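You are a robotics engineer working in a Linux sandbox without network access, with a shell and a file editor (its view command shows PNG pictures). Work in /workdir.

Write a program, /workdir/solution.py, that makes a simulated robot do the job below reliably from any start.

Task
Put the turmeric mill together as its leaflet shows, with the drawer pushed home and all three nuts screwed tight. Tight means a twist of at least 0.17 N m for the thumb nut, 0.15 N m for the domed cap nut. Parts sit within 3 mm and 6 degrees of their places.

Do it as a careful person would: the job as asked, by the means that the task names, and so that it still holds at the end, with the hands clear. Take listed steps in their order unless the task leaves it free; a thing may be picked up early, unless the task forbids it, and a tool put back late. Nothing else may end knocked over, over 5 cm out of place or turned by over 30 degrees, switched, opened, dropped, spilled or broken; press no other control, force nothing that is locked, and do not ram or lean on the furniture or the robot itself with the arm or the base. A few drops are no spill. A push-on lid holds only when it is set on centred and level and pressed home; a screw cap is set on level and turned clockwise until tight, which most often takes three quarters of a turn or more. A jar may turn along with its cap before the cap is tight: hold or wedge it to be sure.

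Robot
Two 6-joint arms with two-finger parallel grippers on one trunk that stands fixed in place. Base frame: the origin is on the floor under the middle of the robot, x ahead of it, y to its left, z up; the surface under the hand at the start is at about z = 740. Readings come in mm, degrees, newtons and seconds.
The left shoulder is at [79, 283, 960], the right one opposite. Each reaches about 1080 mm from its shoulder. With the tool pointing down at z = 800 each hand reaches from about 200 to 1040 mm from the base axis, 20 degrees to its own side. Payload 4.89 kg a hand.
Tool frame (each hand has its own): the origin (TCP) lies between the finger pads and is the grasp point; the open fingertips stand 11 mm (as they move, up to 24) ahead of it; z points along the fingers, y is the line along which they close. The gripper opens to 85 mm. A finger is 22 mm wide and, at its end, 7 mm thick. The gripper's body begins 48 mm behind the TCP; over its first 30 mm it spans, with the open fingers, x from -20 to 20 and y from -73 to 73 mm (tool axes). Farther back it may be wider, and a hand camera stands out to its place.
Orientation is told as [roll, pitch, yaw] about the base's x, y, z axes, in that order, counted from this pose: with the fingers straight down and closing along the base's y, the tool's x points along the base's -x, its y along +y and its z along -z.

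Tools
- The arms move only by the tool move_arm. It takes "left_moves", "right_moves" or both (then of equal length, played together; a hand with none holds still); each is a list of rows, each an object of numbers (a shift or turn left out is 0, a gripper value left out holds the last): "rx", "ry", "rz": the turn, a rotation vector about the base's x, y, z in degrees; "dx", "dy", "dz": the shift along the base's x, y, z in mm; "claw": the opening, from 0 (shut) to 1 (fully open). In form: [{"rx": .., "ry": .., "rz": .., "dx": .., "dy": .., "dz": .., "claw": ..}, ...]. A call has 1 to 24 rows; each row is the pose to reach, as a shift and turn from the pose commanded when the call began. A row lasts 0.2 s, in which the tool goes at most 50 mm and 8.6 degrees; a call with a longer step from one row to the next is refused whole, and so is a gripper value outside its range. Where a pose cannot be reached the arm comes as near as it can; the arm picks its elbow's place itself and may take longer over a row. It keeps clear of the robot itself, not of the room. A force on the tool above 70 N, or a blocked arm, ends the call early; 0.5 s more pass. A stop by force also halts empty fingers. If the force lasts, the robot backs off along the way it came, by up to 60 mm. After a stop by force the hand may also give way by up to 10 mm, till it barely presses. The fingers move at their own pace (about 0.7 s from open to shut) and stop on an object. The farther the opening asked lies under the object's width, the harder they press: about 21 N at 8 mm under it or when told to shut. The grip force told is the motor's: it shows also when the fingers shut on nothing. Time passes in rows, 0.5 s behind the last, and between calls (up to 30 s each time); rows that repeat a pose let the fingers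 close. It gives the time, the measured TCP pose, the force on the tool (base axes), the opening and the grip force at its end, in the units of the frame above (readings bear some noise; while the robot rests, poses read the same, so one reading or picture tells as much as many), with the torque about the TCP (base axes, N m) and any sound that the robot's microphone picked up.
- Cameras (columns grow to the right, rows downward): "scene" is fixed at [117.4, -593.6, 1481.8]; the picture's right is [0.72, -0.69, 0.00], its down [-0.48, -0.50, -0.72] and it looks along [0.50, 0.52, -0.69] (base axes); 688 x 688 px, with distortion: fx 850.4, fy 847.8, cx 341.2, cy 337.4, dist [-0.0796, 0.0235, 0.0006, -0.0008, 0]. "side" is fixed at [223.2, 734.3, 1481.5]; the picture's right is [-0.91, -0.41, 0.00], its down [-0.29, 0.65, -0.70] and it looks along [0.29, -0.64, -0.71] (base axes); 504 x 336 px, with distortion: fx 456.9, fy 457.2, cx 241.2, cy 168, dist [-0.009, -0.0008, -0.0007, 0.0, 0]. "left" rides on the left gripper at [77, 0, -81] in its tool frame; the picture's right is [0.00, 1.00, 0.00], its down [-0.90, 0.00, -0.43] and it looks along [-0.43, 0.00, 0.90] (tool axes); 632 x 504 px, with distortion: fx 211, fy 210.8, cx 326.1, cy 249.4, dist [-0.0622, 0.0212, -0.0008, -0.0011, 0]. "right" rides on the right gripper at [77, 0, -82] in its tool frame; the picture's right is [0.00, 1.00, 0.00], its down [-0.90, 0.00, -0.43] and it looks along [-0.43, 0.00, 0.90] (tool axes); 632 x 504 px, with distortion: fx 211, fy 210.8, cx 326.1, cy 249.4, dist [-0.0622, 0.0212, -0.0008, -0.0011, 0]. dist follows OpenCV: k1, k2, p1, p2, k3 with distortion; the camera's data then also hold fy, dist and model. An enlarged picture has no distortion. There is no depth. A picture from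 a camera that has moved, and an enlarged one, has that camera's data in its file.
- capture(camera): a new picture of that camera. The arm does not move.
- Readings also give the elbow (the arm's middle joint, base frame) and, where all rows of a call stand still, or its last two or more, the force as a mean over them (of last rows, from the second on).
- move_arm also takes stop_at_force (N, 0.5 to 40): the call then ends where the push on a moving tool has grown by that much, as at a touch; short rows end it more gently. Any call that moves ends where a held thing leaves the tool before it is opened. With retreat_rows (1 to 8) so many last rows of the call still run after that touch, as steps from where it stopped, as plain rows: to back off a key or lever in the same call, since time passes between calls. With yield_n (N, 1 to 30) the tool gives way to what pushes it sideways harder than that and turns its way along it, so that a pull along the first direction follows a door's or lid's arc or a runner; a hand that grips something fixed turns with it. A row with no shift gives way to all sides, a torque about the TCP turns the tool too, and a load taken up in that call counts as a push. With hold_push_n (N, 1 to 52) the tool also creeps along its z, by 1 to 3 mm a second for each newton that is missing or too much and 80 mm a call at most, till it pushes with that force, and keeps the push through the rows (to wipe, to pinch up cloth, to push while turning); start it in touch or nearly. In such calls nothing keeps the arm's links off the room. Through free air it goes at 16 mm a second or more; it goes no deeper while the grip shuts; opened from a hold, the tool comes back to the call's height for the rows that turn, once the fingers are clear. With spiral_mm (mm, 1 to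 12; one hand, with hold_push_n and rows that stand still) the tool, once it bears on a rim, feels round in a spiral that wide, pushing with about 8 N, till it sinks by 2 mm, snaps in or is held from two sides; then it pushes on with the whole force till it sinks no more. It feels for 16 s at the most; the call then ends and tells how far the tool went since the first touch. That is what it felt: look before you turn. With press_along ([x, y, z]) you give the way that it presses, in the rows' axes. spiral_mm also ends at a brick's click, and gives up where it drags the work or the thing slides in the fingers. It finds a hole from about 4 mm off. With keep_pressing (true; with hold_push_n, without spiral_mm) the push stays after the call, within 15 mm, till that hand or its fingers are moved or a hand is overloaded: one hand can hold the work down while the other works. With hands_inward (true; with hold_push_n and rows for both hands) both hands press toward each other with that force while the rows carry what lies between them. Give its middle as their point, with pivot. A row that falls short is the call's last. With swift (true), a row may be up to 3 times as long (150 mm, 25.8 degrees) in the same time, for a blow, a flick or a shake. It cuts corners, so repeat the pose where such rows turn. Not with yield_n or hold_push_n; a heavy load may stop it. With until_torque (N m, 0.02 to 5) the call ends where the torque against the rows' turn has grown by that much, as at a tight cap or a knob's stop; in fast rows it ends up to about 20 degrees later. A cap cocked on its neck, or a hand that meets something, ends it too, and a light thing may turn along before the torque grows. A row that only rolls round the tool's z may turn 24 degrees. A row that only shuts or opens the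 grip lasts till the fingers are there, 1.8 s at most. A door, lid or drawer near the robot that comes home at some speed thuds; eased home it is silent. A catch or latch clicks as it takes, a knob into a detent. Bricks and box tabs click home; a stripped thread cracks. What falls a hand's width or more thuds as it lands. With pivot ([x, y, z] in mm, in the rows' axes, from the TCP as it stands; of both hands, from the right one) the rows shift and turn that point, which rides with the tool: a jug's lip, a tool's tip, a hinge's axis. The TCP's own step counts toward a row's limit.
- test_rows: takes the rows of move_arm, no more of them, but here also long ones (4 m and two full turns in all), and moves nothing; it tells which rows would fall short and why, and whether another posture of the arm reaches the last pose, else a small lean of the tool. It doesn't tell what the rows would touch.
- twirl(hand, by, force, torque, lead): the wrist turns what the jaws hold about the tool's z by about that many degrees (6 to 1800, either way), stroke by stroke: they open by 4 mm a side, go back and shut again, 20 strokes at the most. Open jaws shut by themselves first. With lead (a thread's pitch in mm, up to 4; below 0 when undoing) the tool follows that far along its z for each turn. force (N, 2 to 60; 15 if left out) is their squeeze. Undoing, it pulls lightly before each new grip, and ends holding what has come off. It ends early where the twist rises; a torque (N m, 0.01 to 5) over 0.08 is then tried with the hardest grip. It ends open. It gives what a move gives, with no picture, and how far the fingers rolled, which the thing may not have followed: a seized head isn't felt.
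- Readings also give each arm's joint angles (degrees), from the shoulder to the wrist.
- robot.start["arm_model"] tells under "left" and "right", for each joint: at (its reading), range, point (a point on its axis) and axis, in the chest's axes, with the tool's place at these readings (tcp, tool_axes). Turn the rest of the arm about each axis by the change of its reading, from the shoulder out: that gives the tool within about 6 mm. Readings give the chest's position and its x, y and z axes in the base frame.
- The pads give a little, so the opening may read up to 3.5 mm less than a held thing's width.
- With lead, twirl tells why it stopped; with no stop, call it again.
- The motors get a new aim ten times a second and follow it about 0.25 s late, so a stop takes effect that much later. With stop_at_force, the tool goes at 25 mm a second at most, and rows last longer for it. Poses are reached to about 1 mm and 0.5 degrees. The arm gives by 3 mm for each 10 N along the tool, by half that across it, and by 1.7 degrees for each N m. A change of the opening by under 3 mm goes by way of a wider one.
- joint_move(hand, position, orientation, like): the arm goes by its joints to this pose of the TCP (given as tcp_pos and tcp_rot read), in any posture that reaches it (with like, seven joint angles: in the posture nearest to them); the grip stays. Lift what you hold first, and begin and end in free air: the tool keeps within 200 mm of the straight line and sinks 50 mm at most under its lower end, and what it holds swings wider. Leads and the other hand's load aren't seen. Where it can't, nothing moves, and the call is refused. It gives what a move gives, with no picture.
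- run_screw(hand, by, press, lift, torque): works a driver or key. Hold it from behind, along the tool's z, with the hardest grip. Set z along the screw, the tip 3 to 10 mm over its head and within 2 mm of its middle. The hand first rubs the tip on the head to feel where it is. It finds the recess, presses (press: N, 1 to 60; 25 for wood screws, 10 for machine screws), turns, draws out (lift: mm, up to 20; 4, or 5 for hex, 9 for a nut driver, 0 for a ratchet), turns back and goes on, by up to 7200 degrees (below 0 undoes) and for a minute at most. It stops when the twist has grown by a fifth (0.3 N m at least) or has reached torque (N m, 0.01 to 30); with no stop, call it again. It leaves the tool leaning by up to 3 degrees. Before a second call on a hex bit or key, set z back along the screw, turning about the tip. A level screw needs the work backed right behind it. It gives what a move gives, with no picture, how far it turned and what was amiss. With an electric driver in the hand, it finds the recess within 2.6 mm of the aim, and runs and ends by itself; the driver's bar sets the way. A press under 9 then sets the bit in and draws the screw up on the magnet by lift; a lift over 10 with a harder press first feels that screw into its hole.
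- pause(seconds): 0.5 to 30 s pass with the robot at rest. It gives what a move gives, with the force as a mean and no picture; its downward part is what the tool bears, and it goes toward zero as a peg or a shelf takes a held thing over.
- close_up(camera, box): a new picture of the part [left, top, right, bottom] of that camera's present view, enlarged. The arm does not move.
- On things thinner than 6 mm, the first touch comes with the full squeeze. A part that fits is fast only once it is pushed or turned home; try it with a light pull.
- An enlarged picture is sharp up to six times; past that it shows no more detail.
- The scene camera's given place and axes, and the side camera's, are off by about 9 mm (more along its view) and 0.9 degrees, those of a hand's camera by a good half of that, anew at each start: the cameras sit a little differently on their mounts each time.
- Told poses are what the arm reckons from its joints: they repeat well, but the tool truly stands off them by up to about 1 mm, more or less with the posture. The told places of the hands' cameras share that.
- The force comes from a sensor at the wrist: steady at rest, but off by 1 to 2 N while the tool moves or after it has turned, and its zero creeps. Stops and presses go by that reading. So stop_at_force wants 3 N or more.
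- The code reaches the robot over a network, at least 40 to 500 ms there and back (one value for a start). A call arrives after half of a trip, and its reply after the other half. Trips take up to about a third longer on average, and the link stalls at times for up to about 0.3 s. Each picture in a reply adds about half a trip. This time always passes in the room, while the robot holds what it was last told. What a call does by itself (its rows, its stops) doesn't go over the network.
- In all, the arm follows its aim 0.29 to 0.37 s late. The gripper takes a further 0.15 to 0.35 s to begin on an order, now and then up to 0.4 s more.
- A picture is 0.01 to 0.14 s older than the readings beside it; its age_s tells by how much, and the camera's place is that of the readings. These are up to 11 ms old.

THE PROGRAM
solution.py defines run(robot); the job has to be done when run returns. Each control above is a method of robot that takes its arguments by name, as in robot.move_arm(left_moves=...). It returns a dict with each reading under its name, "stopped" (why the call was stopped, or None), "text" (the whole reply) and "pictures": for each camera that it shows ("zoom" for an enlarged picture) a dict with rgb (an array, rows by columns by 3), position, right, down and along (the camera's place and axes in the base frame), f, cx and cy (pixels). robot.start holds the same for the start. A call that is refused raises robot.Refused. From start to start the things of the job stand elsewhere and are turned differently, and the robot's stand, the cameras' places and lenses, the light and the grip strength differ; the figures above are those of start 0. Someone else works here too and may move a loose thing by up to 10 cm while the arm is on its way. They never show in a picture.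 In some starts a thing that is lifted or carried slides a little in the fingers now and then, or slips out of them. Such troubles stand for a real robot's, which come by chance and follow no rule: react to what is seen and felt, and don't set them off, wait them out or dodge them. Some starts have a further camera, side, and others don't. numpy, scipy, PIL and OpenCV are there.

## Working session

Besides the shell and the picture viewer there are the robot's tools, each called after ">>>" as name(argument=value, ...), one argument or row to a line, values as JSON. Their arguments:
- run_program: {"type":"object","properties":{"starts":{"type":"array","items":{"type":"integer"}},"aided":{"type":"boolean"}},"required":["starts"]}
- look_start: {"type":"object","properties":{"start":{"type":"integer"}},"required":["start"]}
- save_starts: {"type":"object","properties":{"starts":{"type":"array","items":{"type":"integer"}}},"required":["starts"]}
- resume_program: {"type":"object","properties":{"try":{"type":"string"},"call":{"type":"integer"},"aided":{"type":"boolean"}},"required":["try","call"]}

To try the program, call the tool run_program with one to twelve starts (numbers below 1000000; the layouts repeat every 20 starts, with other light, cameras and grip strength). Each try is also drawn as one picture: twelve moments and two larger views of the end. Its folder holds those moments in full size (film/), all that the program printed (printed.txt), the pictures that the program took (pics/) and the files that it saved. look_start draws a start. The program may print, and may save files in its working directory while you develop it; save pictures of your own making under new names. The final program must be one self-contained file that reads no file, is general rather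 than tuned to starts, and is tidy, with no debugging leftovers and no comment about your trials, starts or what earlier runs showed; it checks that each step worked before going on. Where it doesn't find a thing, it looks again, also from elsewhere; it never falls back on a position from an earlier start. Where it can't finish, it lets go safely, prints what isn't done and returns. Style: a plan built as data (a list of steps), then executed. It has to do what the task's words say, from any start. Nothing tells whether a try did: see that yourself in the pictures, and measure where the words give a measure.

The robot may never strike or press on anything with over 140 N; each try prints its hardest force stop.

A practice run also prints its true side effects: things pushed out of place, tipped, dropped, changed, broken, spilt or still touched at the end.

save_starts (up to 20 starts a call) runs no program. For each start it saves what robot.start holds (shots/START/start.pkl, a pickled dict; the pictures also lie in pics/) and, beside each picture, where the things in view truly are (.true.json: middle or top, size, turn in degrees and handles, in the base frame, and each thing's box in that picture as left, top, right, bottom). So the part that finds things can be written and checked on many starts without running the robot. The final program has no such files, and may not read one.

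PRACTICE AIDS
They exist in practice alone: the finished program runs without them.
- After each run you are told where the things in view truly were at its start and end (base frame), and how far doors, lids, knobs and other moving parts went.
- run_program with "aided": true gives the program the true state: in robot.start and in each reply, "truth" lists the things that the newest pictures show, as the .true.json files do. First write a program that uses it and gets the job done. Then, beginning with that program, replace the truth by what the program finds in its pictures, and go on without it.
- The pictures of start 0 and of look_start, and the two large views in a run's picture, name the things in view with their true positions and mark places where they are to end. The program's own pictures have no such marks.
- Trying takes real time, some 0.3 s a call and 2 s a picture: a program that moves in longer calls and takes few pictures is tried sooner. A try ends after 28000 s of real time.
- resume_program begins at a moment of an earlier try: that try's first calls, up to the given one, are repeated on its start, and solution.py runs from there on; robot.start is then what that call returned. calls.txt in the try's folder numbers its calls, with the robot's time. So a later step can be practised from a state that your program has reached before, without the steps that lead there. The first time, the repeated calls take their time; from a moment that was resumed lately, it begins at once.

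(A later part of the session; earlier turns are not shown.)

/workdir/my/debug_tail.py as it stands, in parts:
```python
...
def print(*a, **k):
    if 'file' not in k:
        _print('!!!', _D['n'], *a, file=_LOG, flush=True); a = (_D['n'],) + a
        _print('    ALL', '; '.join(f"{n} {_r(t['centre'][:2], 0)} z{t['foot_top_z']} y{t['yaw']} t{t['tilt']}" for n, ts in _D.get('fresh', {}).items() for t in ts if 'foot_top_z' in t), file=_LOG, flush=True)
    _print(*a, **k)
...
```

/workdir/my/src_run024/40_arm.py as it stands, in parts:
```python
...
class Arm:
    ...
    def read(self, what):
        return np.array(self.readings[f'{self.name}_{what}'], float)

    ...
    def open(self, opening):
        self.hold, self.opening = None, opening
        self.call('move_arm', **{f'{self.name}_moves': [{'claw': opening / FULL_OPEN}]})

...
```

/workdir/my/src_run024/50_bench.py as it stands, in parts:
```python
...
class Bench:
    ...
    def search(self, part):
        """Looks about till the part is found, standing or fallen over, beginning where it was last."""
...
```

```bash
cd /workdir/my; cat src/20_shapes.py
```

```text
# ---------------------------------------------------------------- the parts

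ANY_TURN = tuple(range(0, 360, 10))


@dataclass(frozen=True)
class Grip:
    """How the fingers take a part."""
    spot: tuple            # where the TCP goes, in the part's frame
    width: float
    opening: float
    turns: tuple = ANY_TURN    # the hand's possible yaws, counted from the part's
    pitch: float = 0.0
    ahead: float = 0.0     # how far the TCP goes past that spot, along the hand's heading
    rough: bool = False    # whether it is good only for moving the part to a free spot

    def leaning(self, pitch):
        """A rough grip at the same spot, with the hand leaning so far and the fingertips clear of the table."""
        (cosine, sine, _), reach = heading(pitch), tip_reach(self.width)
        height = max(self.spot[2] - reach, 2.5 + 11 * abs(sine)) + reach * cosine
        return replace(self, spot=(*self.spot[:2], height), pitch=pitch, ahead=(16 - reach) * sine, rough=True)


@dataclass(frozen=True, eq=False)
class Round:
    """A round part as a solid, by which it is known and gripped when it has fallen over."""
    corners: tuple         # (radius, height) round its section, from the foot outward and up
    waist: float           # the height along its axis at which the fingers take it then
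    tilts: tuple = (90, 180)    # at which it may come to rest

    @cached_property
    def skin(self):
        corners = [(radius, 0, z) for radius, z in self.corners]
        rings = np.vstack([corners] + [line(a, b, 5)[:, :3] for a, b in pairwise(corners)])
        return np.vstack([arc(radius, z, step=5)[:, :3] for radius, _, z in rings])

    def holds(self, points):
        radii, heights = np.array(self.corners).T
        return np.hypot(points[..., 0], points[..., 1]) < np.interp(points[..., 2], heights, radii, 0, 0) - 0.3

    def creases(self, eye):
        """Samples of the edges and the skyline that show from this point."""
        corners, found = np.array(self.corners, float), []
        bands = np.roll(corners, -1, 0) - corners
        bands /= np.linalg.norm(bands, axis=1, keepdims=True)
        for (radius, z), below, above in zip(corners, np.roll(bands, 1, 0), bands):
            rim = arc(radius, z, step=1.5)
            outward = ((eye - rim[:, :3]) * np.cross(rim[:, 3:], UP)).sum(1)
            first, second = (rise * outward > spread * (eye[2] - z) for spread, rise in (below, above))
            found.append(rim[((first != second) | first & (below @ above < 0.8)) & (radius > 0)])
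        for (r0, z0), (r1, z1) in pairwise(self.corners):
            cosine = (r0 + (r1 - r0) / (z1 - z0) * (eye[2] - z0)) / max(gap(eye, (0, 0)), 1) if z1 > z0 else 1
            for side in (1, -1) if abs(cosine) < 1 else ():
                way = heading(bearing(eye) + side * np.degrees(np.arccos(cosine)))
                found.append(line(way * r0 + z0 * UP, way * r1 + z1 * UP, 1.5))
        samples = np.vstack(found)
        rays = (eye - samples[:, :3]) / np.linalg.norm(eye - samples[:, :3], axis=1, keepdims=True)
        return samples[~self.holds(samples[:, :3] + np.arange(1.0, 30)[:, None, None] * rays).any(0)]

    def outline(self, eye, tilt, *ridges):
        """Level edge samples, on a few levels, that look from this point like its edges when it rests at this tilt."""
        turn, shift = self.resting(tilt)
        samples = moved(np.vstack([self.creases((eye - shift) @ turn), *ridges]), turn, shift)
        rays = (samples[:, :3] - eye) / (samples[:, 2:3] - eye[2])
        points, ways = samples[:, :3] - rays * wrap(samples[:, 2:3], 2), samples[:, 3:] - rays * samples[:, 5:]
        return np.hstack([points.round(3), ways / (np.linalg.norm(ways, axis=1, keepdims=True) + 1e-9)])

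    def resting(self, tilt):
        """The turn and shift that lay it on the table with its top tipped toward x and its waist over the origin."""
        turn = Rotation.from_euler('y', tilt, degrees=True).as_matrix()
        return turn, at_height(-self.waist * turn[:, 2], -(self.skin @ turn[2]).min())

    def waist_height(self, tilt):
        return float(moved(self.waist * UP[None], *self.resting(tilt))[0, 2])


@dataclass(frozen=True, eq=False)
class Shape:
    """What a kind of part looks like, standing upright with its foot at the origin."""
    name: str
    edges: np.ndarray      # edges that show from any side above
    paint: str
    painted: np.ndarray    # points that have that paint
    blocks: tuple          # the tops of convex pieces that together enclose it
    grip: Grip = None
    drums: tuple = ()      # (x, radius, bottom, top) of round pieces, whose outline depends on the view
    period: float = 0.0    # the turn after which it looks the same; 0 if it is round
    match: float = 0.4     # the least score at which it counts as seen
    round: Round = None
    tilt: float = 0.0
    spare_grips: tuple = ()

    @cached_property
    def grips(self):
        return (self.grip,)

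    @cached_property
    def rough_grips(self):
        """Grips for a tight spot."""
        return tuple(grip.leaning(pitch) for grip in self.spare_grips or (self.grip,) for pitch in (0, 12, -12, 30, -30))

    @cached_property
    def rests(self):
        """The shapes that it may have after a fall, the upright one first."""
        return (self, *(fallen(self, tilt) for tilt in (self.round.tilts if self.round else ())))

    def outline(self, eye):
        """Edge samples as seen from this point."""
        found = [self.edges]
        for x, radius, bottom, top in self.drums:
            toward = bearing(eye - [x, 0, 0])
            half = np.degrees(np.arccos(min(0.9, radius / max(gap(eye, (x, 0)), 1.0))))
            found.append(arc(radius, top, x, 0, step=max(radius / 8, 0.7)))
            if bottom < 4:
                found.append(arc(radius, bottom, x, 0, toward - half, toward + half, 2.0))
            for side in (half, -half):
                foot = heading(toward + side) * radius + [x, 0, 0]
                found.append(line(foot + bottom * UP, foot + top * UP, 5.0))
                found[-1][:, 3:] = heading(bearing(eye - foot))    # looks just like an upright edge from there
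        return np.vstack(found)

    @cached_property
    def solid(self):
        return np.vstack(self.blocks)

    @cached_property
    def surround(self):
        """Points on the table a little way round it."""
        points = disc(self.radius + 18, 0)
        distance = cKDTree(self.solid[:, :2]).query(points[:, :2])[0]
        return points[(distance > 10) & (distance < 19)]

    @cached_property
    def radius(self):
        return float(np.hypot(self.solid[:, 0], self.solid[:, 1]).max())

    @cached_property
    def height(self):
        return float(self.solid[:, 2].max())


class BoxShape(Shape):
    def outline(self, eye):
        """The top plate's edges, and those under it that it doesn't hide."""
        low = np.vstack([frame(-half, half, -half, half, z, 10) for half, z in ((PLATE, 60.5), (75, 12), (75, 0))])
        for z in (62, BOX_TOP):
            crossing = low[:, :2] + (eye[:2] - low[:, :2]) * (z - low[:, 2:3]) / (eye[2] - low[:, 2:3])
            low = low[np.abs(crossing).max(1) > PLATE + (z == BOX_TOP)]
        return np.vstack([self.edges, low])


@dataclass(frozen=True, eq=False)
class Fallen(Shape):
    """A round part, or one with a round piece to take it by, that has fallen over with its top tipped toward its x."""
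    upright: Shape = None
    foot: tuple = (0, 0)   # of the whole part, from the round piece's foot
    lean: float = 0.0      # the way in which it has tipped, in the upright part's frame
    ridges: tuple = ()     # the edges of the other pieces, in the round piece's frame
    floor: float = 0.0     # how far the fingers have to stay above the round piece's foot

    @property
    def rests(self):
        return self.upright.rests

    def outline(self, eye):
        return self.round.outline(eye, self.tilt, *self.ridges)

    @cached_property
    def next_tilt(self):
        """How it rests after it has been turned toward upright as far as a hand can do it in one go."""
        return 90 * ((self.tilt - 15) // 90)

    @cached_property
    def grips(self):
        """The plain grip, and one that leans so that the fingers clear the table both before and after that turn."""
        pitches = (self.tilt - self.next_tilt) * np.array([1, -2]) / 3
        cosines, sines = np.cos(np.radians(pitches)), np.sin(np.radians(pitches))
        heights = np.array([self.round.waist_height(tilt) for tilt in (self.tilt, self.next_tilt)])
        room = np.minimum(heights - [0, self.floor], 20) - [2, -2] - 11 * np.abs(sines)
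        aside = np.clip(np.linalg.solve(np.column_stack([cosines, -sines]), room)[1], -7, 7)
        back = tip_reach(self.grip.width) - ((room + aside * sines) / cosines).min()
        spot = (back * sines[0] - aside * cosines[0], 0, heights[0] + back * cosines[0] + aside * sines[0])
        return self.grip, replace(self.grip, spot=spot, turns=(180,), pitch=pitches[0])


@cache
def fallen(upright, tilt):
    if tilt == 0:
        return upright
    body, grip = upright.round, upright.grip
    skin, waist = moved(body.skin, *body.resting(tilt)), body.waist_height(tilt)
    inside = moved(body.skin * [0.85, 0.85, 1], *body.resting(tilt))
    grip = replace(grip, spot=(0, 0, max(waist - 8, 2.5) + tip_reach(grip.width)), turns=(0, 180))
    spares = [replace(grip, turns=ANY_TURN)] if skin[:, 0].max() < 60 else [
        Grip((x, 0, grip.spot[2]), grip.width, 32, (-30, 0, 30, 150, 180, 210)) for x in (0, 22, 44)]
    shape = Fallen(upright.name, None, upright.paint, inside[inside[:, 2] > waist][::4].round(), (skin,), grip,
                   period=360, match=0.3, round=body, tilt=tilt, spare_grips=tuple(spares), upright=upright)
    return replace(shape, edges=shape.outline(200 * UP))


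class CrankShape(Shape):
    @cached_property
    def rests(self):
        return self, self.lying(1), self.lying(-1)

    def lying(self, side):
        """The crank on one of its sides, where it rests on the knob's flank and the hub's rim."""
        def from_knob(samples):
            return moved(samples, spin(-90 * side), [0, side * KNOB_X, 0])

        knob = fallen(KNOB, 79)
        ridges = [arc(12, z, start=90 + 90 * side, end=270 + 90 * side, step=1.5) for z in (0, 10)]
        ridges += [line((10, -7.3 * side, z), (82, -7.3 * side, z), 1.5) for z in (0, 5)]
        flank = np.vstack([line((14, -7.3 * side, 2.5), (80, -7.3 * side, 2.5)), ridges[0][::2] + [0, 0, 5, 0, 0, 0]])
        flank, bulk = (moved(from_knob(points[:, :3]), *KNOB.round.resting(79)) for points in (flank, np.vstack(ridges)))
        spares = (knob.grip, Grip((-7, 0, 25), 37, 56, (90, 270)), Grip((-20, side * KNOB_X, 27), 10, 28, (90, 270)))
        shape = replace(knob, name=self.name, paint=self.paint, painted=flank.round(), blocks=(*knob.blocks, bulk[::3]),
                        match=0.45, spare_grips=spares, upright=self, foot=(0, side * KNOB_X), lean=90 * side,
                        ridges=(from_knob(np.vstack(ridges)),), floor=9)
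        return replace(shape, edges=shape.outline(200 * UP))


BOX_TOP, PLATE = 77.1, 71.82
KNOB_X = 76.5
STUD = 79.2

BOX = BoxShape(
    'box', np.vstack([frame(-PLATE, PLATE, -PLATE, PLATE, BOX_TOP, 5), arc(24.56, BOX_TOP)]),
    'brown', disc(62, BOX_TOP, inner=32, step=10),
    (slab(-72, 72, -72, 72, BOX_TOP), frame(-75, 75, -75, 75, 12, 5)[:, :3], disc(3, 94, 56, 56), disc(3, 94, -56, -56)),
    period=90)
DRAWER = Shape(
    'drawer', np.vstack([frame(-27.9, 27.9, -31, 55.4, 34), frame(-24, 24, -31, 51.4, 34),
                         frame(-35.7, 35.7, -38.8, -31, 42.6)]),
    'brass', slab(-3, 3, -55, -49, 24, 3),
    (slab(-28, 28, -31, 55, 34), slab(-36, 36, -39, -31, 43), slab(-7, 7, -56, -39, 28)),
    Grip((0, -35, 36), 71.4, 81, (90, 270)), period=360, match=0.33,
    spare_grips=(*(Grip((0, y, 34), 55.8, 68, (90, 270)) for y in (0, 36)), Grip((0, -35, 55), 8, 26, (0, 180))))
RING = Shape(
    'ring burr', np.vstack([arc(22.6, 30.4), arc(19.3, 30.4)]),
    'grey', arc(21, 30.4)[:, :3], (disc(24, 30),), Grip((0, 0, 41.5), 47, 66),
    round=Round(((16, 0), (22.6, 0), (23.8, 1.3), (23.8, 29.1), (22.6, 30.4), (19.3, 30.4)), 15))
SHAFT = Shape(
    'burr shaft', arc(14.2, 1.2, step=3),
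    'dark', disc(12, 1.2, inner=6, step=3), (disc(15, 25), disc(6, 126)), Grip((0, 0, 97), 11.5, 40),
    drums=((0, 6, 26, 102.5), (0, 2.9, 113, 125)), match=0.33,
    round=Round(((0, 0), (14.6, 0), (6, 25), (6, 102.5), (5, 102.5), (5, 111), (2.9, 111), (2.9, 126), (0, 126)), 48, (95.3,)))
HOPPER = Shape(
    'hopper', np.vstack([arc(40, 52), arc(36, 52, step=6)] + [
        samples for side, turn in ((1, 0), (-1, 180)) for samples in (
            arc(11.4, 4, side * STUD, 0, turn - 125, turn + 125, 2), arc(3.9, 4, side * STUD),
            line((side * 50, 8, 4), (side * 70, 8, 4)), line((side * 50, -8, 4), (side * 70, -8, 4)))]),
    'brass', np.vstack([arc(37, 52, step=10)[:, :3], slab(55, 73, -4, 4, 4), slab(-73, -55, -4, 4, 4)]),
    (disc(40, 52), slab(-90, 90, -11, 11, 4)),
    Grip((0, 0, 48.6), 79.3, 85, (*range(-50, 51, 10), *range(130, 231, 10)), -30), period=180,
    spare_grips=(Grip((0, 0, 51), 79.3, 85),))
THUMB_NUT = Shape(
    'thumb nut', np.vstack([arc(11.1, 16, step=2), arc(3.3, 16)]),
    'grey', disc(9, 16, inner=6, step=3), (disc(12, 16),), Grip((0, 0, 29), 23.3, 40), match=0.65,
    round=Round(((3.3, 0), (8.4, 0), (8.4, 3.5), (11.3, 3.5), (11.3, 16), (3.3, 16)), 10))
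LID = Shape(
    'lid', np.vstack([arc(41, 9), arc(13.7, 25.6), arc(6.5, 25.6)]),
    'brown', disc(36, 9, inner=20, step=8), (disc(41, 11), disc(14, 26)), Grip((0, 0, 38), 27.5, 45))
COLLAR = Shape(
    'collar', np.vstack([arc(20, 12.5), arc(6.6, 12.5)]),
    'black', disc(17, 12.5, inner=10, step=4), (disc(20, 13),), Grip((0, 0, 25.5), 39.5, 56),
    drums=((0, 20, 0, 12),), match=0.5, round=Round(((6.6, 0), (20, 0), (20, 12.5), (6.6, 12.5)), 6.25, (90,)))
KNOB = Shape(
    'knob', None, 'wood', None, (), Grip((0, 0, 27), 23.7, 45),
    round=Round(((0, 5), (8.4, 5), (12.2, 26), (8, 37), (0, 37)), 25))
CRANK = CrankShape(
    'crank', np.vstack([arc(12, 10, step=2), line((14, 7.3, 4), (60, 7.3, 4)),
                        line((14, -7.3, 4), (60, -7.3, 4)), arc(12.2, 26, KNOB_X)]),
    'black', np.vstack([slab(14, 56, -3, 3, 4), arc(8.5, 10)[:, :3]]),
    (disc(12, 10), slab(0, 84, -7, 7, 5), disc(12, 37, 76)), Grip((24, 0, 26.3), 14, 32, (0, 180)),
    drums=((0, 12, 0, 10),), period=360, match=0.45,
    spare_grips=(Grip((24, 0, 26.3), 14, 26, (0, 180)), Grip((48, 0, 26.3), 14, 26, (0, 180)), Grip((KNOB_X, 0, 38), 23.7, 40)))
CRANK_ARM = replace(CRANK, edges=np.vstack([line((20, y, 4), (62, y, 4), 1.5) for y in (7.3, -7.3)]),
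                    painted=slab(20, 56, -3, 3, 4), drums=())
CAP_NUT = Shape(
    'cap nut', arc(11, 16),
    'brass', disc(9, 16, step=3), (disc(12, 21),), Grip((0, 0, 28), 23.3, 40), drums=((0, 11, 3, 16),),
    round=Round(((3.3, 0), (8.4, 0), (8.4, 3.5), (11.3, 3.5), (11.3, 15), (9, 18.3), (5, 20.3), (0, 21)), 9,
                (90, 120, 135, 150, 165, 180)))

LOOSE_PARTS = (HOPPER, DRAWER, LID, CRANK, RING, COLLAR, SHAFT, CAP_NUT, THUMB_NUT, THUMB_NUT)


@dataclass(eq=False)
class Part:
    """One part, with the place of its foot as far as that is known."""
    shape: Shape
    place: np.ndarray = None
    yaw: float = 0.0
    score: float = 0.0     # how well it matched the picture
    clarity: float = 0.0   # the same, by its outline alone
    fitted: bool = False
    last: np.ndarray = None    # where it was when it got lost
    slides: int = 0        # how often it has seemed to slide in the fingers

    def lose(self, near):
        self.place, self.last = None, near

    def world(self, samples):
        return moved(np.atleast_2d(np.asarray(samples, float)), spin(self.yaw), self.place)

    def point(self, x, y, z):
        return self.world([x, y, z])[0]

    def local(self, points):
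        return (points - self.place) @ spin(self.yaw)


# ---------------------------------------------------------------- the hand

TILT = np.radians(25.5)
CAMERA_AXES = np.array([[0, -np.cos(TILT), -np.sin(TILT)], [1, 0, 0], [0, -np.sin(TILT), np.cos(TILT)]])
CAMERA_PLACE = np.array([77.0, 0.0, -81.0])
FULL_OPEN = 85.0
PAD_EDGES = np.vstack([
    samples for y in (42.65, -42.65) for samples in (
        line((-5, y, 11.35), (5, y, 11.35), 0.8), line((-11, y, -13.65), (-11, y, 4.35), 1.5),
        line((9.77, y + np.sign(y), 9.35), (9.77, y + 5.5 * np.sign(y), 9.35), 0.6))])


def tip_reach(opening):
    """How far the fingertips stand ahead of the TCP."""
    return -32.3 + np.sqrt(57.15 ** 2 - (opening / 2 - 5.5) ** 2)


def gripper_blocks(opening):
    """Points on each finger and on the palm, in tool axes."""
    rings = [slab(-half, half, opening / 2, opening / 2 + thick, tip_reach(opening) - back, 7)
             for back, half, thick in ((0, 11, 7), (8, 11, 9), (17, 11, 14), (27, 13, 19), (37, 14, 26), (48, 16, 31))]
    span = 63 + 10 * opening / FULL_OPEN
    rings.append(slab(-18, 18, opening / 2, (opening / 2 + 31 + span) / 2 + 3, tip_reach(opening) - 60, 7))
    palm = [slab(-20, 20, -span, span, z, 12) for z in (-48, -63, -78)] + [arc(38, -68, step=12)[:, :3]]
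    return [np.vstack(rings), np.vstack(rings) * [1, -1, 1], np.vstack(palm)]


@cache
def hand_points(opening):
    """Points on the gripper, the camera and the wrist, in tool axes."""
    wrist = [arc(45, z, step=14)[:, :3] for z in (-80, -105, -135, -165, -195)]
    camera = [slab(50, 102, -26, 26, z, 13) for z in (-70, -95)]
    return np.vstack(gripper_blocks(opening) + wrist + camera)
```

```bash
cd /workdir/my; cat > slips.py <<'EOF'
import glob,re,sys
names={'hopper':'mill hopper','lid':'hopper lid','drawer':'mill drawer','crank':'mill crank','collar':'grind collar','cap nut':'domed cap nut'}
rows={}
n=0
for d in sorted(glob.glob('/workdir/runs/0*_start*')):
    r=int(d.split('/')[-1][:3])
    if r<17: continue
    try: L=open(d+'/log.txt').read().split('\n')
    except: continue
    n+=1
    for i,l in enumerate(L):
        m=re.match(r'!!! (\d+) Could not (.*): the (.*) has slipped out',l)
        if m:
            held=next((x for x in L[i-1:i-3:-1] if 'held ERR' in x),'')
            mv=next((x for x in L[i-1:i-4:-1] if 'STOP' in x),'')
            z=re.search(r'\[([-\d. ,]+)\]',mv)
            t=re.search(r'held ERR (\[.*\]) yaw (\S+) tilt (\d+)',held)
            rows.setdefault(m[3],[]).append((d.split('/')[-1].replace('_start','/'),m[1],t[3] if t else '?', mv.split()[3].split('<')[2][:6] if mv and mv.split()[3].count('<')>1 else '', round(float(z[1].split(',')[2])-740) if z else ''))
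print(n,'tries')
for k,v in rows.items():
    print(k,len(v)); print('   ',' '.join(f'{a}@{b}:t{c}/{e}' for a,b,c,d,e in v))
EOF
python3 slips.py
```

```text
72 tries
collar 2
    017/10@33:t0/50 023/59@287:t0/112
ring burr 6
    017/10@61:t0/146 017/17@51:t0/154 018/8@127:t0/91 023/60@77:t0/152 024/65@59:t0/134 024/66@59:t0/153
thumb nut 12
    017/12@204:t90/201 017/5@202:t0/171 019/20@131:t0/171 019/20@144:t49/177 019/39@115:t90/176 020/41@283:t0/171 020/45@176:t0/172 023/61@203:t0/176 024/65@192:t0/171 024/70@106:t0/172 024/72@94:t0/170 024/72@106:t90/172
burr shaft 4
    017/3@87:t0/203 017/8@77:t0/199 019/20@72:t0/199 019/25@86:t95/200
cap nut 11
    017/5@351:t177/229 017/7@328:t153/230 018/10@62:t157/53 018/10@83:t180/83 019/22@31:t0/45 020/22@30:t0/ 020/40@319:t58/231 020/40@388:t0/231 022/48@385:t0/229 023/60@30:t163/ 023/63@345:t155/227
crank 15
    017/7@286:t0/225 017/7@299:t0/228 019/20@413:t0/229 019/22@308:t0/227 019/22@331:t0/227 019/22@357:t79/225 019/25@30:t0/43 019/25@42:t0/48 020/22@310:t79/226 020/45@293:t92/212 020/45@307:t0/84 020/48@311:t0/226 022/48@313:t79/226 022/48@332:t79/42 023/59@335:t79/228
drawer 8
    017/9@36:t0/57 020/22@43:t0/150 020/42@40:t0/150 020/42@78:t0/151 020/48@34:t8/53 023/53@47:t0/179 023/57@31:t0/177 023/61@40:t0/150
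lid 3
    020/48@264:t0/228 023/51@259:t0/240 023/60@299:t0/239
hopper 2
    023/59@79:t0/247 024/69@80:t81/250
```

```bash
cd /workdir/my; cat src/40_arm.py
```

```text
# ---------------------------------------------------------------- the arms

FAST, GENTLE, CAREFUL = 45.0, 5.0, 2.0    # mm to a row
ARM_SPAN = 817.0
WRIST_TWIST = 166.0
MOST_ROWS = 24
UNDER_JOINT = disc(65, -58, step=18)


@dataclass(frozen=True)
class Pose:
    """A pose of a hand. Its camera trails the heading yaw; a positive pitch points the fingers that way."""
    place: np.ndarray
    yaw: float
    pitch: float = 0.0

    @cached_property
    def turn(self):
        return Rotation.from_euler('xyz', [0, -self.pitch, self.yaw], degrees=True)

    @cached_property
    def tool(self):
        return self.turn.as_matrix() * [-1, 1, -1]

    def shifted(self, shift):
        return replace(self, place=self.place + shift)

    def at(self, z):
        return replace(self, place=at_height(self.place, z))

    def toward(self, goal, share):
        return Pose(self.place + (goal.place - self.place) * share, self.yaw + (goal.yaw - self.yaw) * share,
                    self.pitch + (goal.pitch - self.pitch) * share)

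    def angle_to(self, goal):
        return float(np.hypot(goal.yaw - self.yaw, goal.pitch - self.pitch))

    def resembles(self, other):
        """Whether the fingers stand about the same way in both poses."""
        return gap(self.place, other.place) < 8 and abs(wrap(self.yaw - other.yaw, 180)) + abs(self.pitch - other.pitch) < 15

    def steps_to(self, goal, step):
        count = int(max(np.linalg.norm(goal.place - self.place) / step, self.angle_to(goal) / 7.8)) + 1
        return [self.toward(goal, (k + 1) / count) for k in range(count)]


@dataclass
class Hold:
    """A part in the fingers: its foot from the TCP, in axes that turn with the hand, and its yaw from the hand's."""
    part: Part
    offset: np.ndarray
    turn: float
    pitch: float
    rough: bool = False

    @classmethod
    def of(cls, part, pose):
        return cls(part, (part.place - pose.place) @ spin(pose.yaw), part.yaw - pose.yaw, pose.pitch)

    def part_at(self, pose):
        return Part(self.part.shape, pose.place + spin(pose.yaw) @ self.offset, pose.yaw + self.turn)

    def pose_for(self, place, yaw):
        """The hand's pose that gives the part this place and yaw."""
        return Pose(place - spin(yaw - self.turn) @ self.offset, yaw - self.turn, self.pitch)

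    def body(self, pose):
        solid = self.part.shape.solid
        points = moved(np.vstack([solid, solid * [1, 1, 0]]), spin(self.turn), self.offset)
        return moved(points, replace(pose, pitch=pose.pitch - self.pitch).turn.as_matrix(), pose.place)

    def tipped(self):
        """The same hold on a fallen part, once the hand has leaned over to turn it toward upright."""
        shape = self.part.shape
        angle = shape.next_tilt - shape.tilt
        waist = Pose(None, 0, angle).turn.apply(self.offset + shape.round.waist_height(shape.tilt) * UP)
        foot = waist + spin(self.turn) @ at_height(shape.foot, -shape.round.waist_height(shape.next_tilt))
        return Hold(Part(fallen(shape.upright, shape.next_tilt)), foot, self.turn - shape.lean, self.pitch + angle)


class Arm:
    """One arm with its gripper and camera. Keeps track of the pose that it was last told to take."""

    def __init__(self, robot, name, readings):
        self.robot, self.name, self.readings = robot, name, readings
        self.side = 1 if name == 'left' else -1
        self.shoulder = np.array(readings['chest position']) + robot.start['arm_model'][name]['point'][0]
        self.mount, self.table = np.zeros(6), TABLE
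        self.hold, self.opening, self.parked, self.busy = None, FULL_OPEN, False, False
        self.lens = robot.start['pictures'][name]
        self.aim, self.turn = None, None
        self.adopt_pose()

    def read(self, what):
        return np.array(self.readings[f'{self.name}_{what}'], float)

    def call(self, control, **arguments):
        try:
            reply = getattr(self.robot, control)(**arguments)
        except self.robot.Refused as refusal:
            raise Trouble(f'the robot refused {control}: {refusal}') from refusal
        self.readings.update(reply)
        return reply

    def measured_turn(self):
        return Rotation.from_euler('xyz', self.read('tcp_rot'), degrees=True)

    def measured(self):
        """The pose that the arm reads, with the yaw counted through whole turns as the wrist stands."""
        _, pitch, yaw = self.read('tcp_rot')
        joints = self.read('joint angles')
        rough = self.side * (joints[-1] - joints[0])
        return Pose(self.read('tcp_pos'), rough + wrap(yaw - rough), -pitch)

    def adopt_pose(self):
        self.aim, self.turn = self.measured(), self.measured_turn()

    def wrist(self, pose):
        """The arm's bearing in this pose, the way that its last link points, and the ends of its wrist's links."""
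        last = pose.place - 242 * pose.tool[:, 2]
        reach = last - self.shoulder
        azimuth = bearing(reach) + self.side * np.degrees(np.arcsin(134 / max(np.hypot(*reach[:2]), 135)))
        across = heading(azimuth + 90)
        outward = np.cross(pose.tool[:, 2], across)
        outward /= np.linalg.norm(outward)
        return azimuth, outward, (last, last - 100 * outward, last - 100 * outward + self.side * 134 * across)

    def posture(self, pose):
        """How much stretch the arm has left in this pose, its bearing, and how far its wrist is twisted."""
        azimuth, outward, links = self.wrist(pose)
        twist = bearing(-pose.tool[:, 0] @ np.column_stack([outward, np.cross(outward, pose.tool[:, 2])]))
        return ARM_SPAN - np.linalg.norm(links[-1] - self.shoulder), azimuth, twist

    def reaches(self, pose):
        stretch, _, twist = self.posture(pose)
        return (8 < stretch < 620 and abs(twist) < WRIST_TWIST and self.side * pose.place[1] > -240
                and self.wrist(pose)[2][-1][2] > TABLE + 110)

    def unwound(self, pose):
        """The same pose, with the yaw counted as the wrist has to take it."""
        _, azimuth, twist = self.posture(pose)
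        return replace(pose, yaw=azimuth + twist + wrap(pose.yaw - azimuth - twist))

    def within_reach(self, pose):
        inward = heading(bearing(self.shoulder - pose.place))
        while self.posture(pose)[0] < 5 and gap(pose.place, self.shoulder) > 400:
            pose = pose.shifted(3 * inward)
        return pose

    def hull(self, pose, opening):
        """Points on the hand in this pose, and under the wrist if the hand leans so far that the wrist is low."""
        points = [moved(hand_points(round(opening)), pose.tool, pose.place)]
        if abs(pose.pitch) > 40:
            points += [UNDER_JOINT + joint for joint in self.wrist(pose)[2]]
        return np.vstack(points)

    def body(self, pose, opening=None):
        """Points on the hand in this pose, and on what it holds."""
        points = self.hull(pose, self.opening if opening is None else opening)
        return points if self.hold is None else np.vstack([points, self.hold.body(pose)])

    def rows(self, poses, opening=None):
        grip = {} if opening is None else {'claw': opening / FULL_OPEN}
        steps = [np.r_[pose.place - self.aim.place, (pose.turn * self.turn.inv()).as_rotvec(degrees=True)]
                 for pose in poses]
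        return [dict(zip(('dx', 'dy', 'dz', 'rx', 'ry', 'rz'), map(float, step)), **grip) for step in steps]

    def arrive(self, pose, free):
        """Notes the new aim. In free air the readings wear away what the bookkeeping has got wrong."""
        share = 0.3 if free else 0.0
        error = (self.measured_turn() * pose.turn.inv()).as_rotvec()
        miss = self.read('tcp_pos') - pose.place
        if np.linalg.norm(miss) > 12 or np.degrees(np.linalg.norm(error)) > 5:
            self.adopt_pose()
            raise Trouble(f'the {self.name} arm fell short')
        self.aim, self.turn = pose.shifted(share * miss), Rotation.from_rotvec(share * error) * pose.turn

    def halted(self, goal):
        """Notes where a stop has left the aim, which is on the way to the goal unless the hand gave way."""
        now = self.measured()
        way = (goal.place - self.aim.place) / (np.linalg.norm(goal.place - self.aim.place) + 1e-9)
        on_way = self.aim.place + way * ((now.place - self.aim.place) @ way)
        if np.linalg.norm(now.place - on_way) < 1.2 and self.aim.angle_to(goal) < 0.7:
            self.aim = replace(self.aim, place=on_way)
        else:
            self.adopt_pose()

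    def check_hold(self, since):
        if self.hold and self.read('width') < (4 if self.hold.rough else self.hold.part.shape.grip.width - 7):
            part, self.hold = self.hold.part, None
            part.lose((since + self.read('tcp_pos')) / 2)
            raise Trouble(f'the {part.shape.name} has slipped out of the fingers')

    def move(self, *goals, step=FAST, opening=None, feel=None):
        """Goes through the goals in straight lines. With feel it stops at that force, and tells whether it did."""
        poses = [self.aim]
        for goal in goals:
            poses += poses[-1].steps_to(goal, step) + [goal] * (step == FAST)
        poses = [self.within_reach(pose) for pose in poses[1:]]
        guard = {} if feel is None else {'stop_at_force': feel}
        self.parked = False
        self.opening = self.opening if opening is None else opening
        for first in range(0, len(poses), MOST_ROWS):
            batch, since = poses[first:first + MOST_ROWS], self.aim.place
            stopped = self.call('move_arm', **{f'{self.name}_moves': self.rows(batch, opening)}, **guard)['stopped']
            if stopped:
                self.halted(batch[-1])
            else:
                self.arrive(batch[-1], free=step == FAST and first + MOST_ROWS >= len(poses))
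            self.check_hold(since)
            if stopped and feel is None:
                raise Trouble(f'the {self.name} arm was stopped: {stopped}')
            if stopped:
                return True
        return False

    def open(self, opening):
        self.hold, self.opening = None, opening
        self.call('move_arm', **{f'{self.name}_moves': [{'claw': opening / FULL_OPEN}]})

    def shut(self):
        self.call('move_arm', **{f'{self.name}_moves': [{'claw': 0.0}]})
        self.opening = float(self.read('width'))
        return self.opening

    def roll(self, goal, opening, step=23.5, torque=None):
        """Sets the fingers, shifts the upright hand to the goal and turns it. Tells whether the torque stopped it."""
        angle, way = goal.yaw - self.aim.yaw, goal.place - self.aim.place
        count, shift = int(abs(angle) / step) + 1, dict(zip(('dx', 'dy', 'dz'), map(float, way)))
        rows = [{'claw': opening / FULL_OPEN}] + [shift] * 2 * bool(np.linalg.norm(way) > 1)
        rows += [dict(shift, rz=float(angle * k / count)) for k in range(1, count + 1)]
        guard = {} if torque is None else {'until_torque': torque}
        stopped = self.call('move_arm', **{f'{self.name}_moves': rows}, **guard)['stopped']
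        self.hold, self.opening = None, float(self.read('width'))
        if stopped:
            self.call('pause', seconds=0.5)
            self.adopt_pose()
            if torque is None or 'torque' not in stopped:
                raise Trouble(f'the {self.name} hand was stopped: {stopped}')
        else:
            self.aim = replace(self.aim, place=goal.place, yaw=goal.yaw)
            self.turn = Rotation.from_euler('z', angle, degrees=True) * self.turn
        return bool(stopped)

    def twist(self, readings=1):
        """The torque about the upright that the wrist feels, as the mean of so many readings."""
        twists = [self.read('ft_torque')[2]]
        while len(twists) < readings:
            self.call('pause', seconds=0.5)
            twists.append(self.read('ft_torque')[2])
        return float(np.mean(twists))

    def view(self, window):
        picture = self.call('close_up', camera=self.name, box=[int(edge) for edge in window])['pictures']['zoom']
        return View(picture, self.read('tcp_pos'), float(self.read('width')), self.mount)

    def look_at(self, points):
        """A picture, enlarged so far that it just holds these points."""
        pose = self.measured()
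        seen = (points - pose.place - pose.tool @ (CAMERA_PLACE + self.mount[:3])) @ pose.tool @ CAMERA_AXES
        size = np.array(self.lens['rgb'].shape[1::-1])
        pixels = seen[:, :2] / np.maximum(seen[:, 2:], 5) * self.lens['f'] + [self.lens['cx'], self.lens['cy']]
        low, high = np.clip(pixels.min(0) - 8, 0, size), np.clip(pixels.max(0) + 8, 0, size)
        span = size * np.clip(((high - low) / size).max(), 0.2, 0.9)
        corner = np.clip((low + high - span) / 2, 0, size - span)
        return self.view([*corner, *(corner + span)])


def move_both(goals, opening=None):
    """Moves several arms at once through free air, each straight to its goal."""
    count = max(len(arm.aim.steps_to(goal, FAST)) for arm, goal in goals.items())
    starts = {arm: arm.aim for arm in goals}
    for first in range(0, count + 1, MOST_ROWS):
        shares = np.minimum(np.arange(first + 1, min(first + MOST_ROWS, count + 1) + 1) / count, 1)
        paths = {arm: [starts[arm].toward(goal, share) for share in shares] for arm, goal in goals.items()}
        rows = {f'{arm.name}_moves': arm.rows(path, opening) for arm, path in paths.items()}
        stopped = next(iter(goals)).call('move_arm', **rows)['stopped']
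        for arm, path in paths.items():
            arm.parked, arm.opening = False, arm.opening if opening is None else opening
            arm.adopt_pose() if stopped else arm.arrive(path[-1], free=shares[-1] == 1)
        if stopped:
            raise Trouble(f'the arms were stopped: {stopped}')
```

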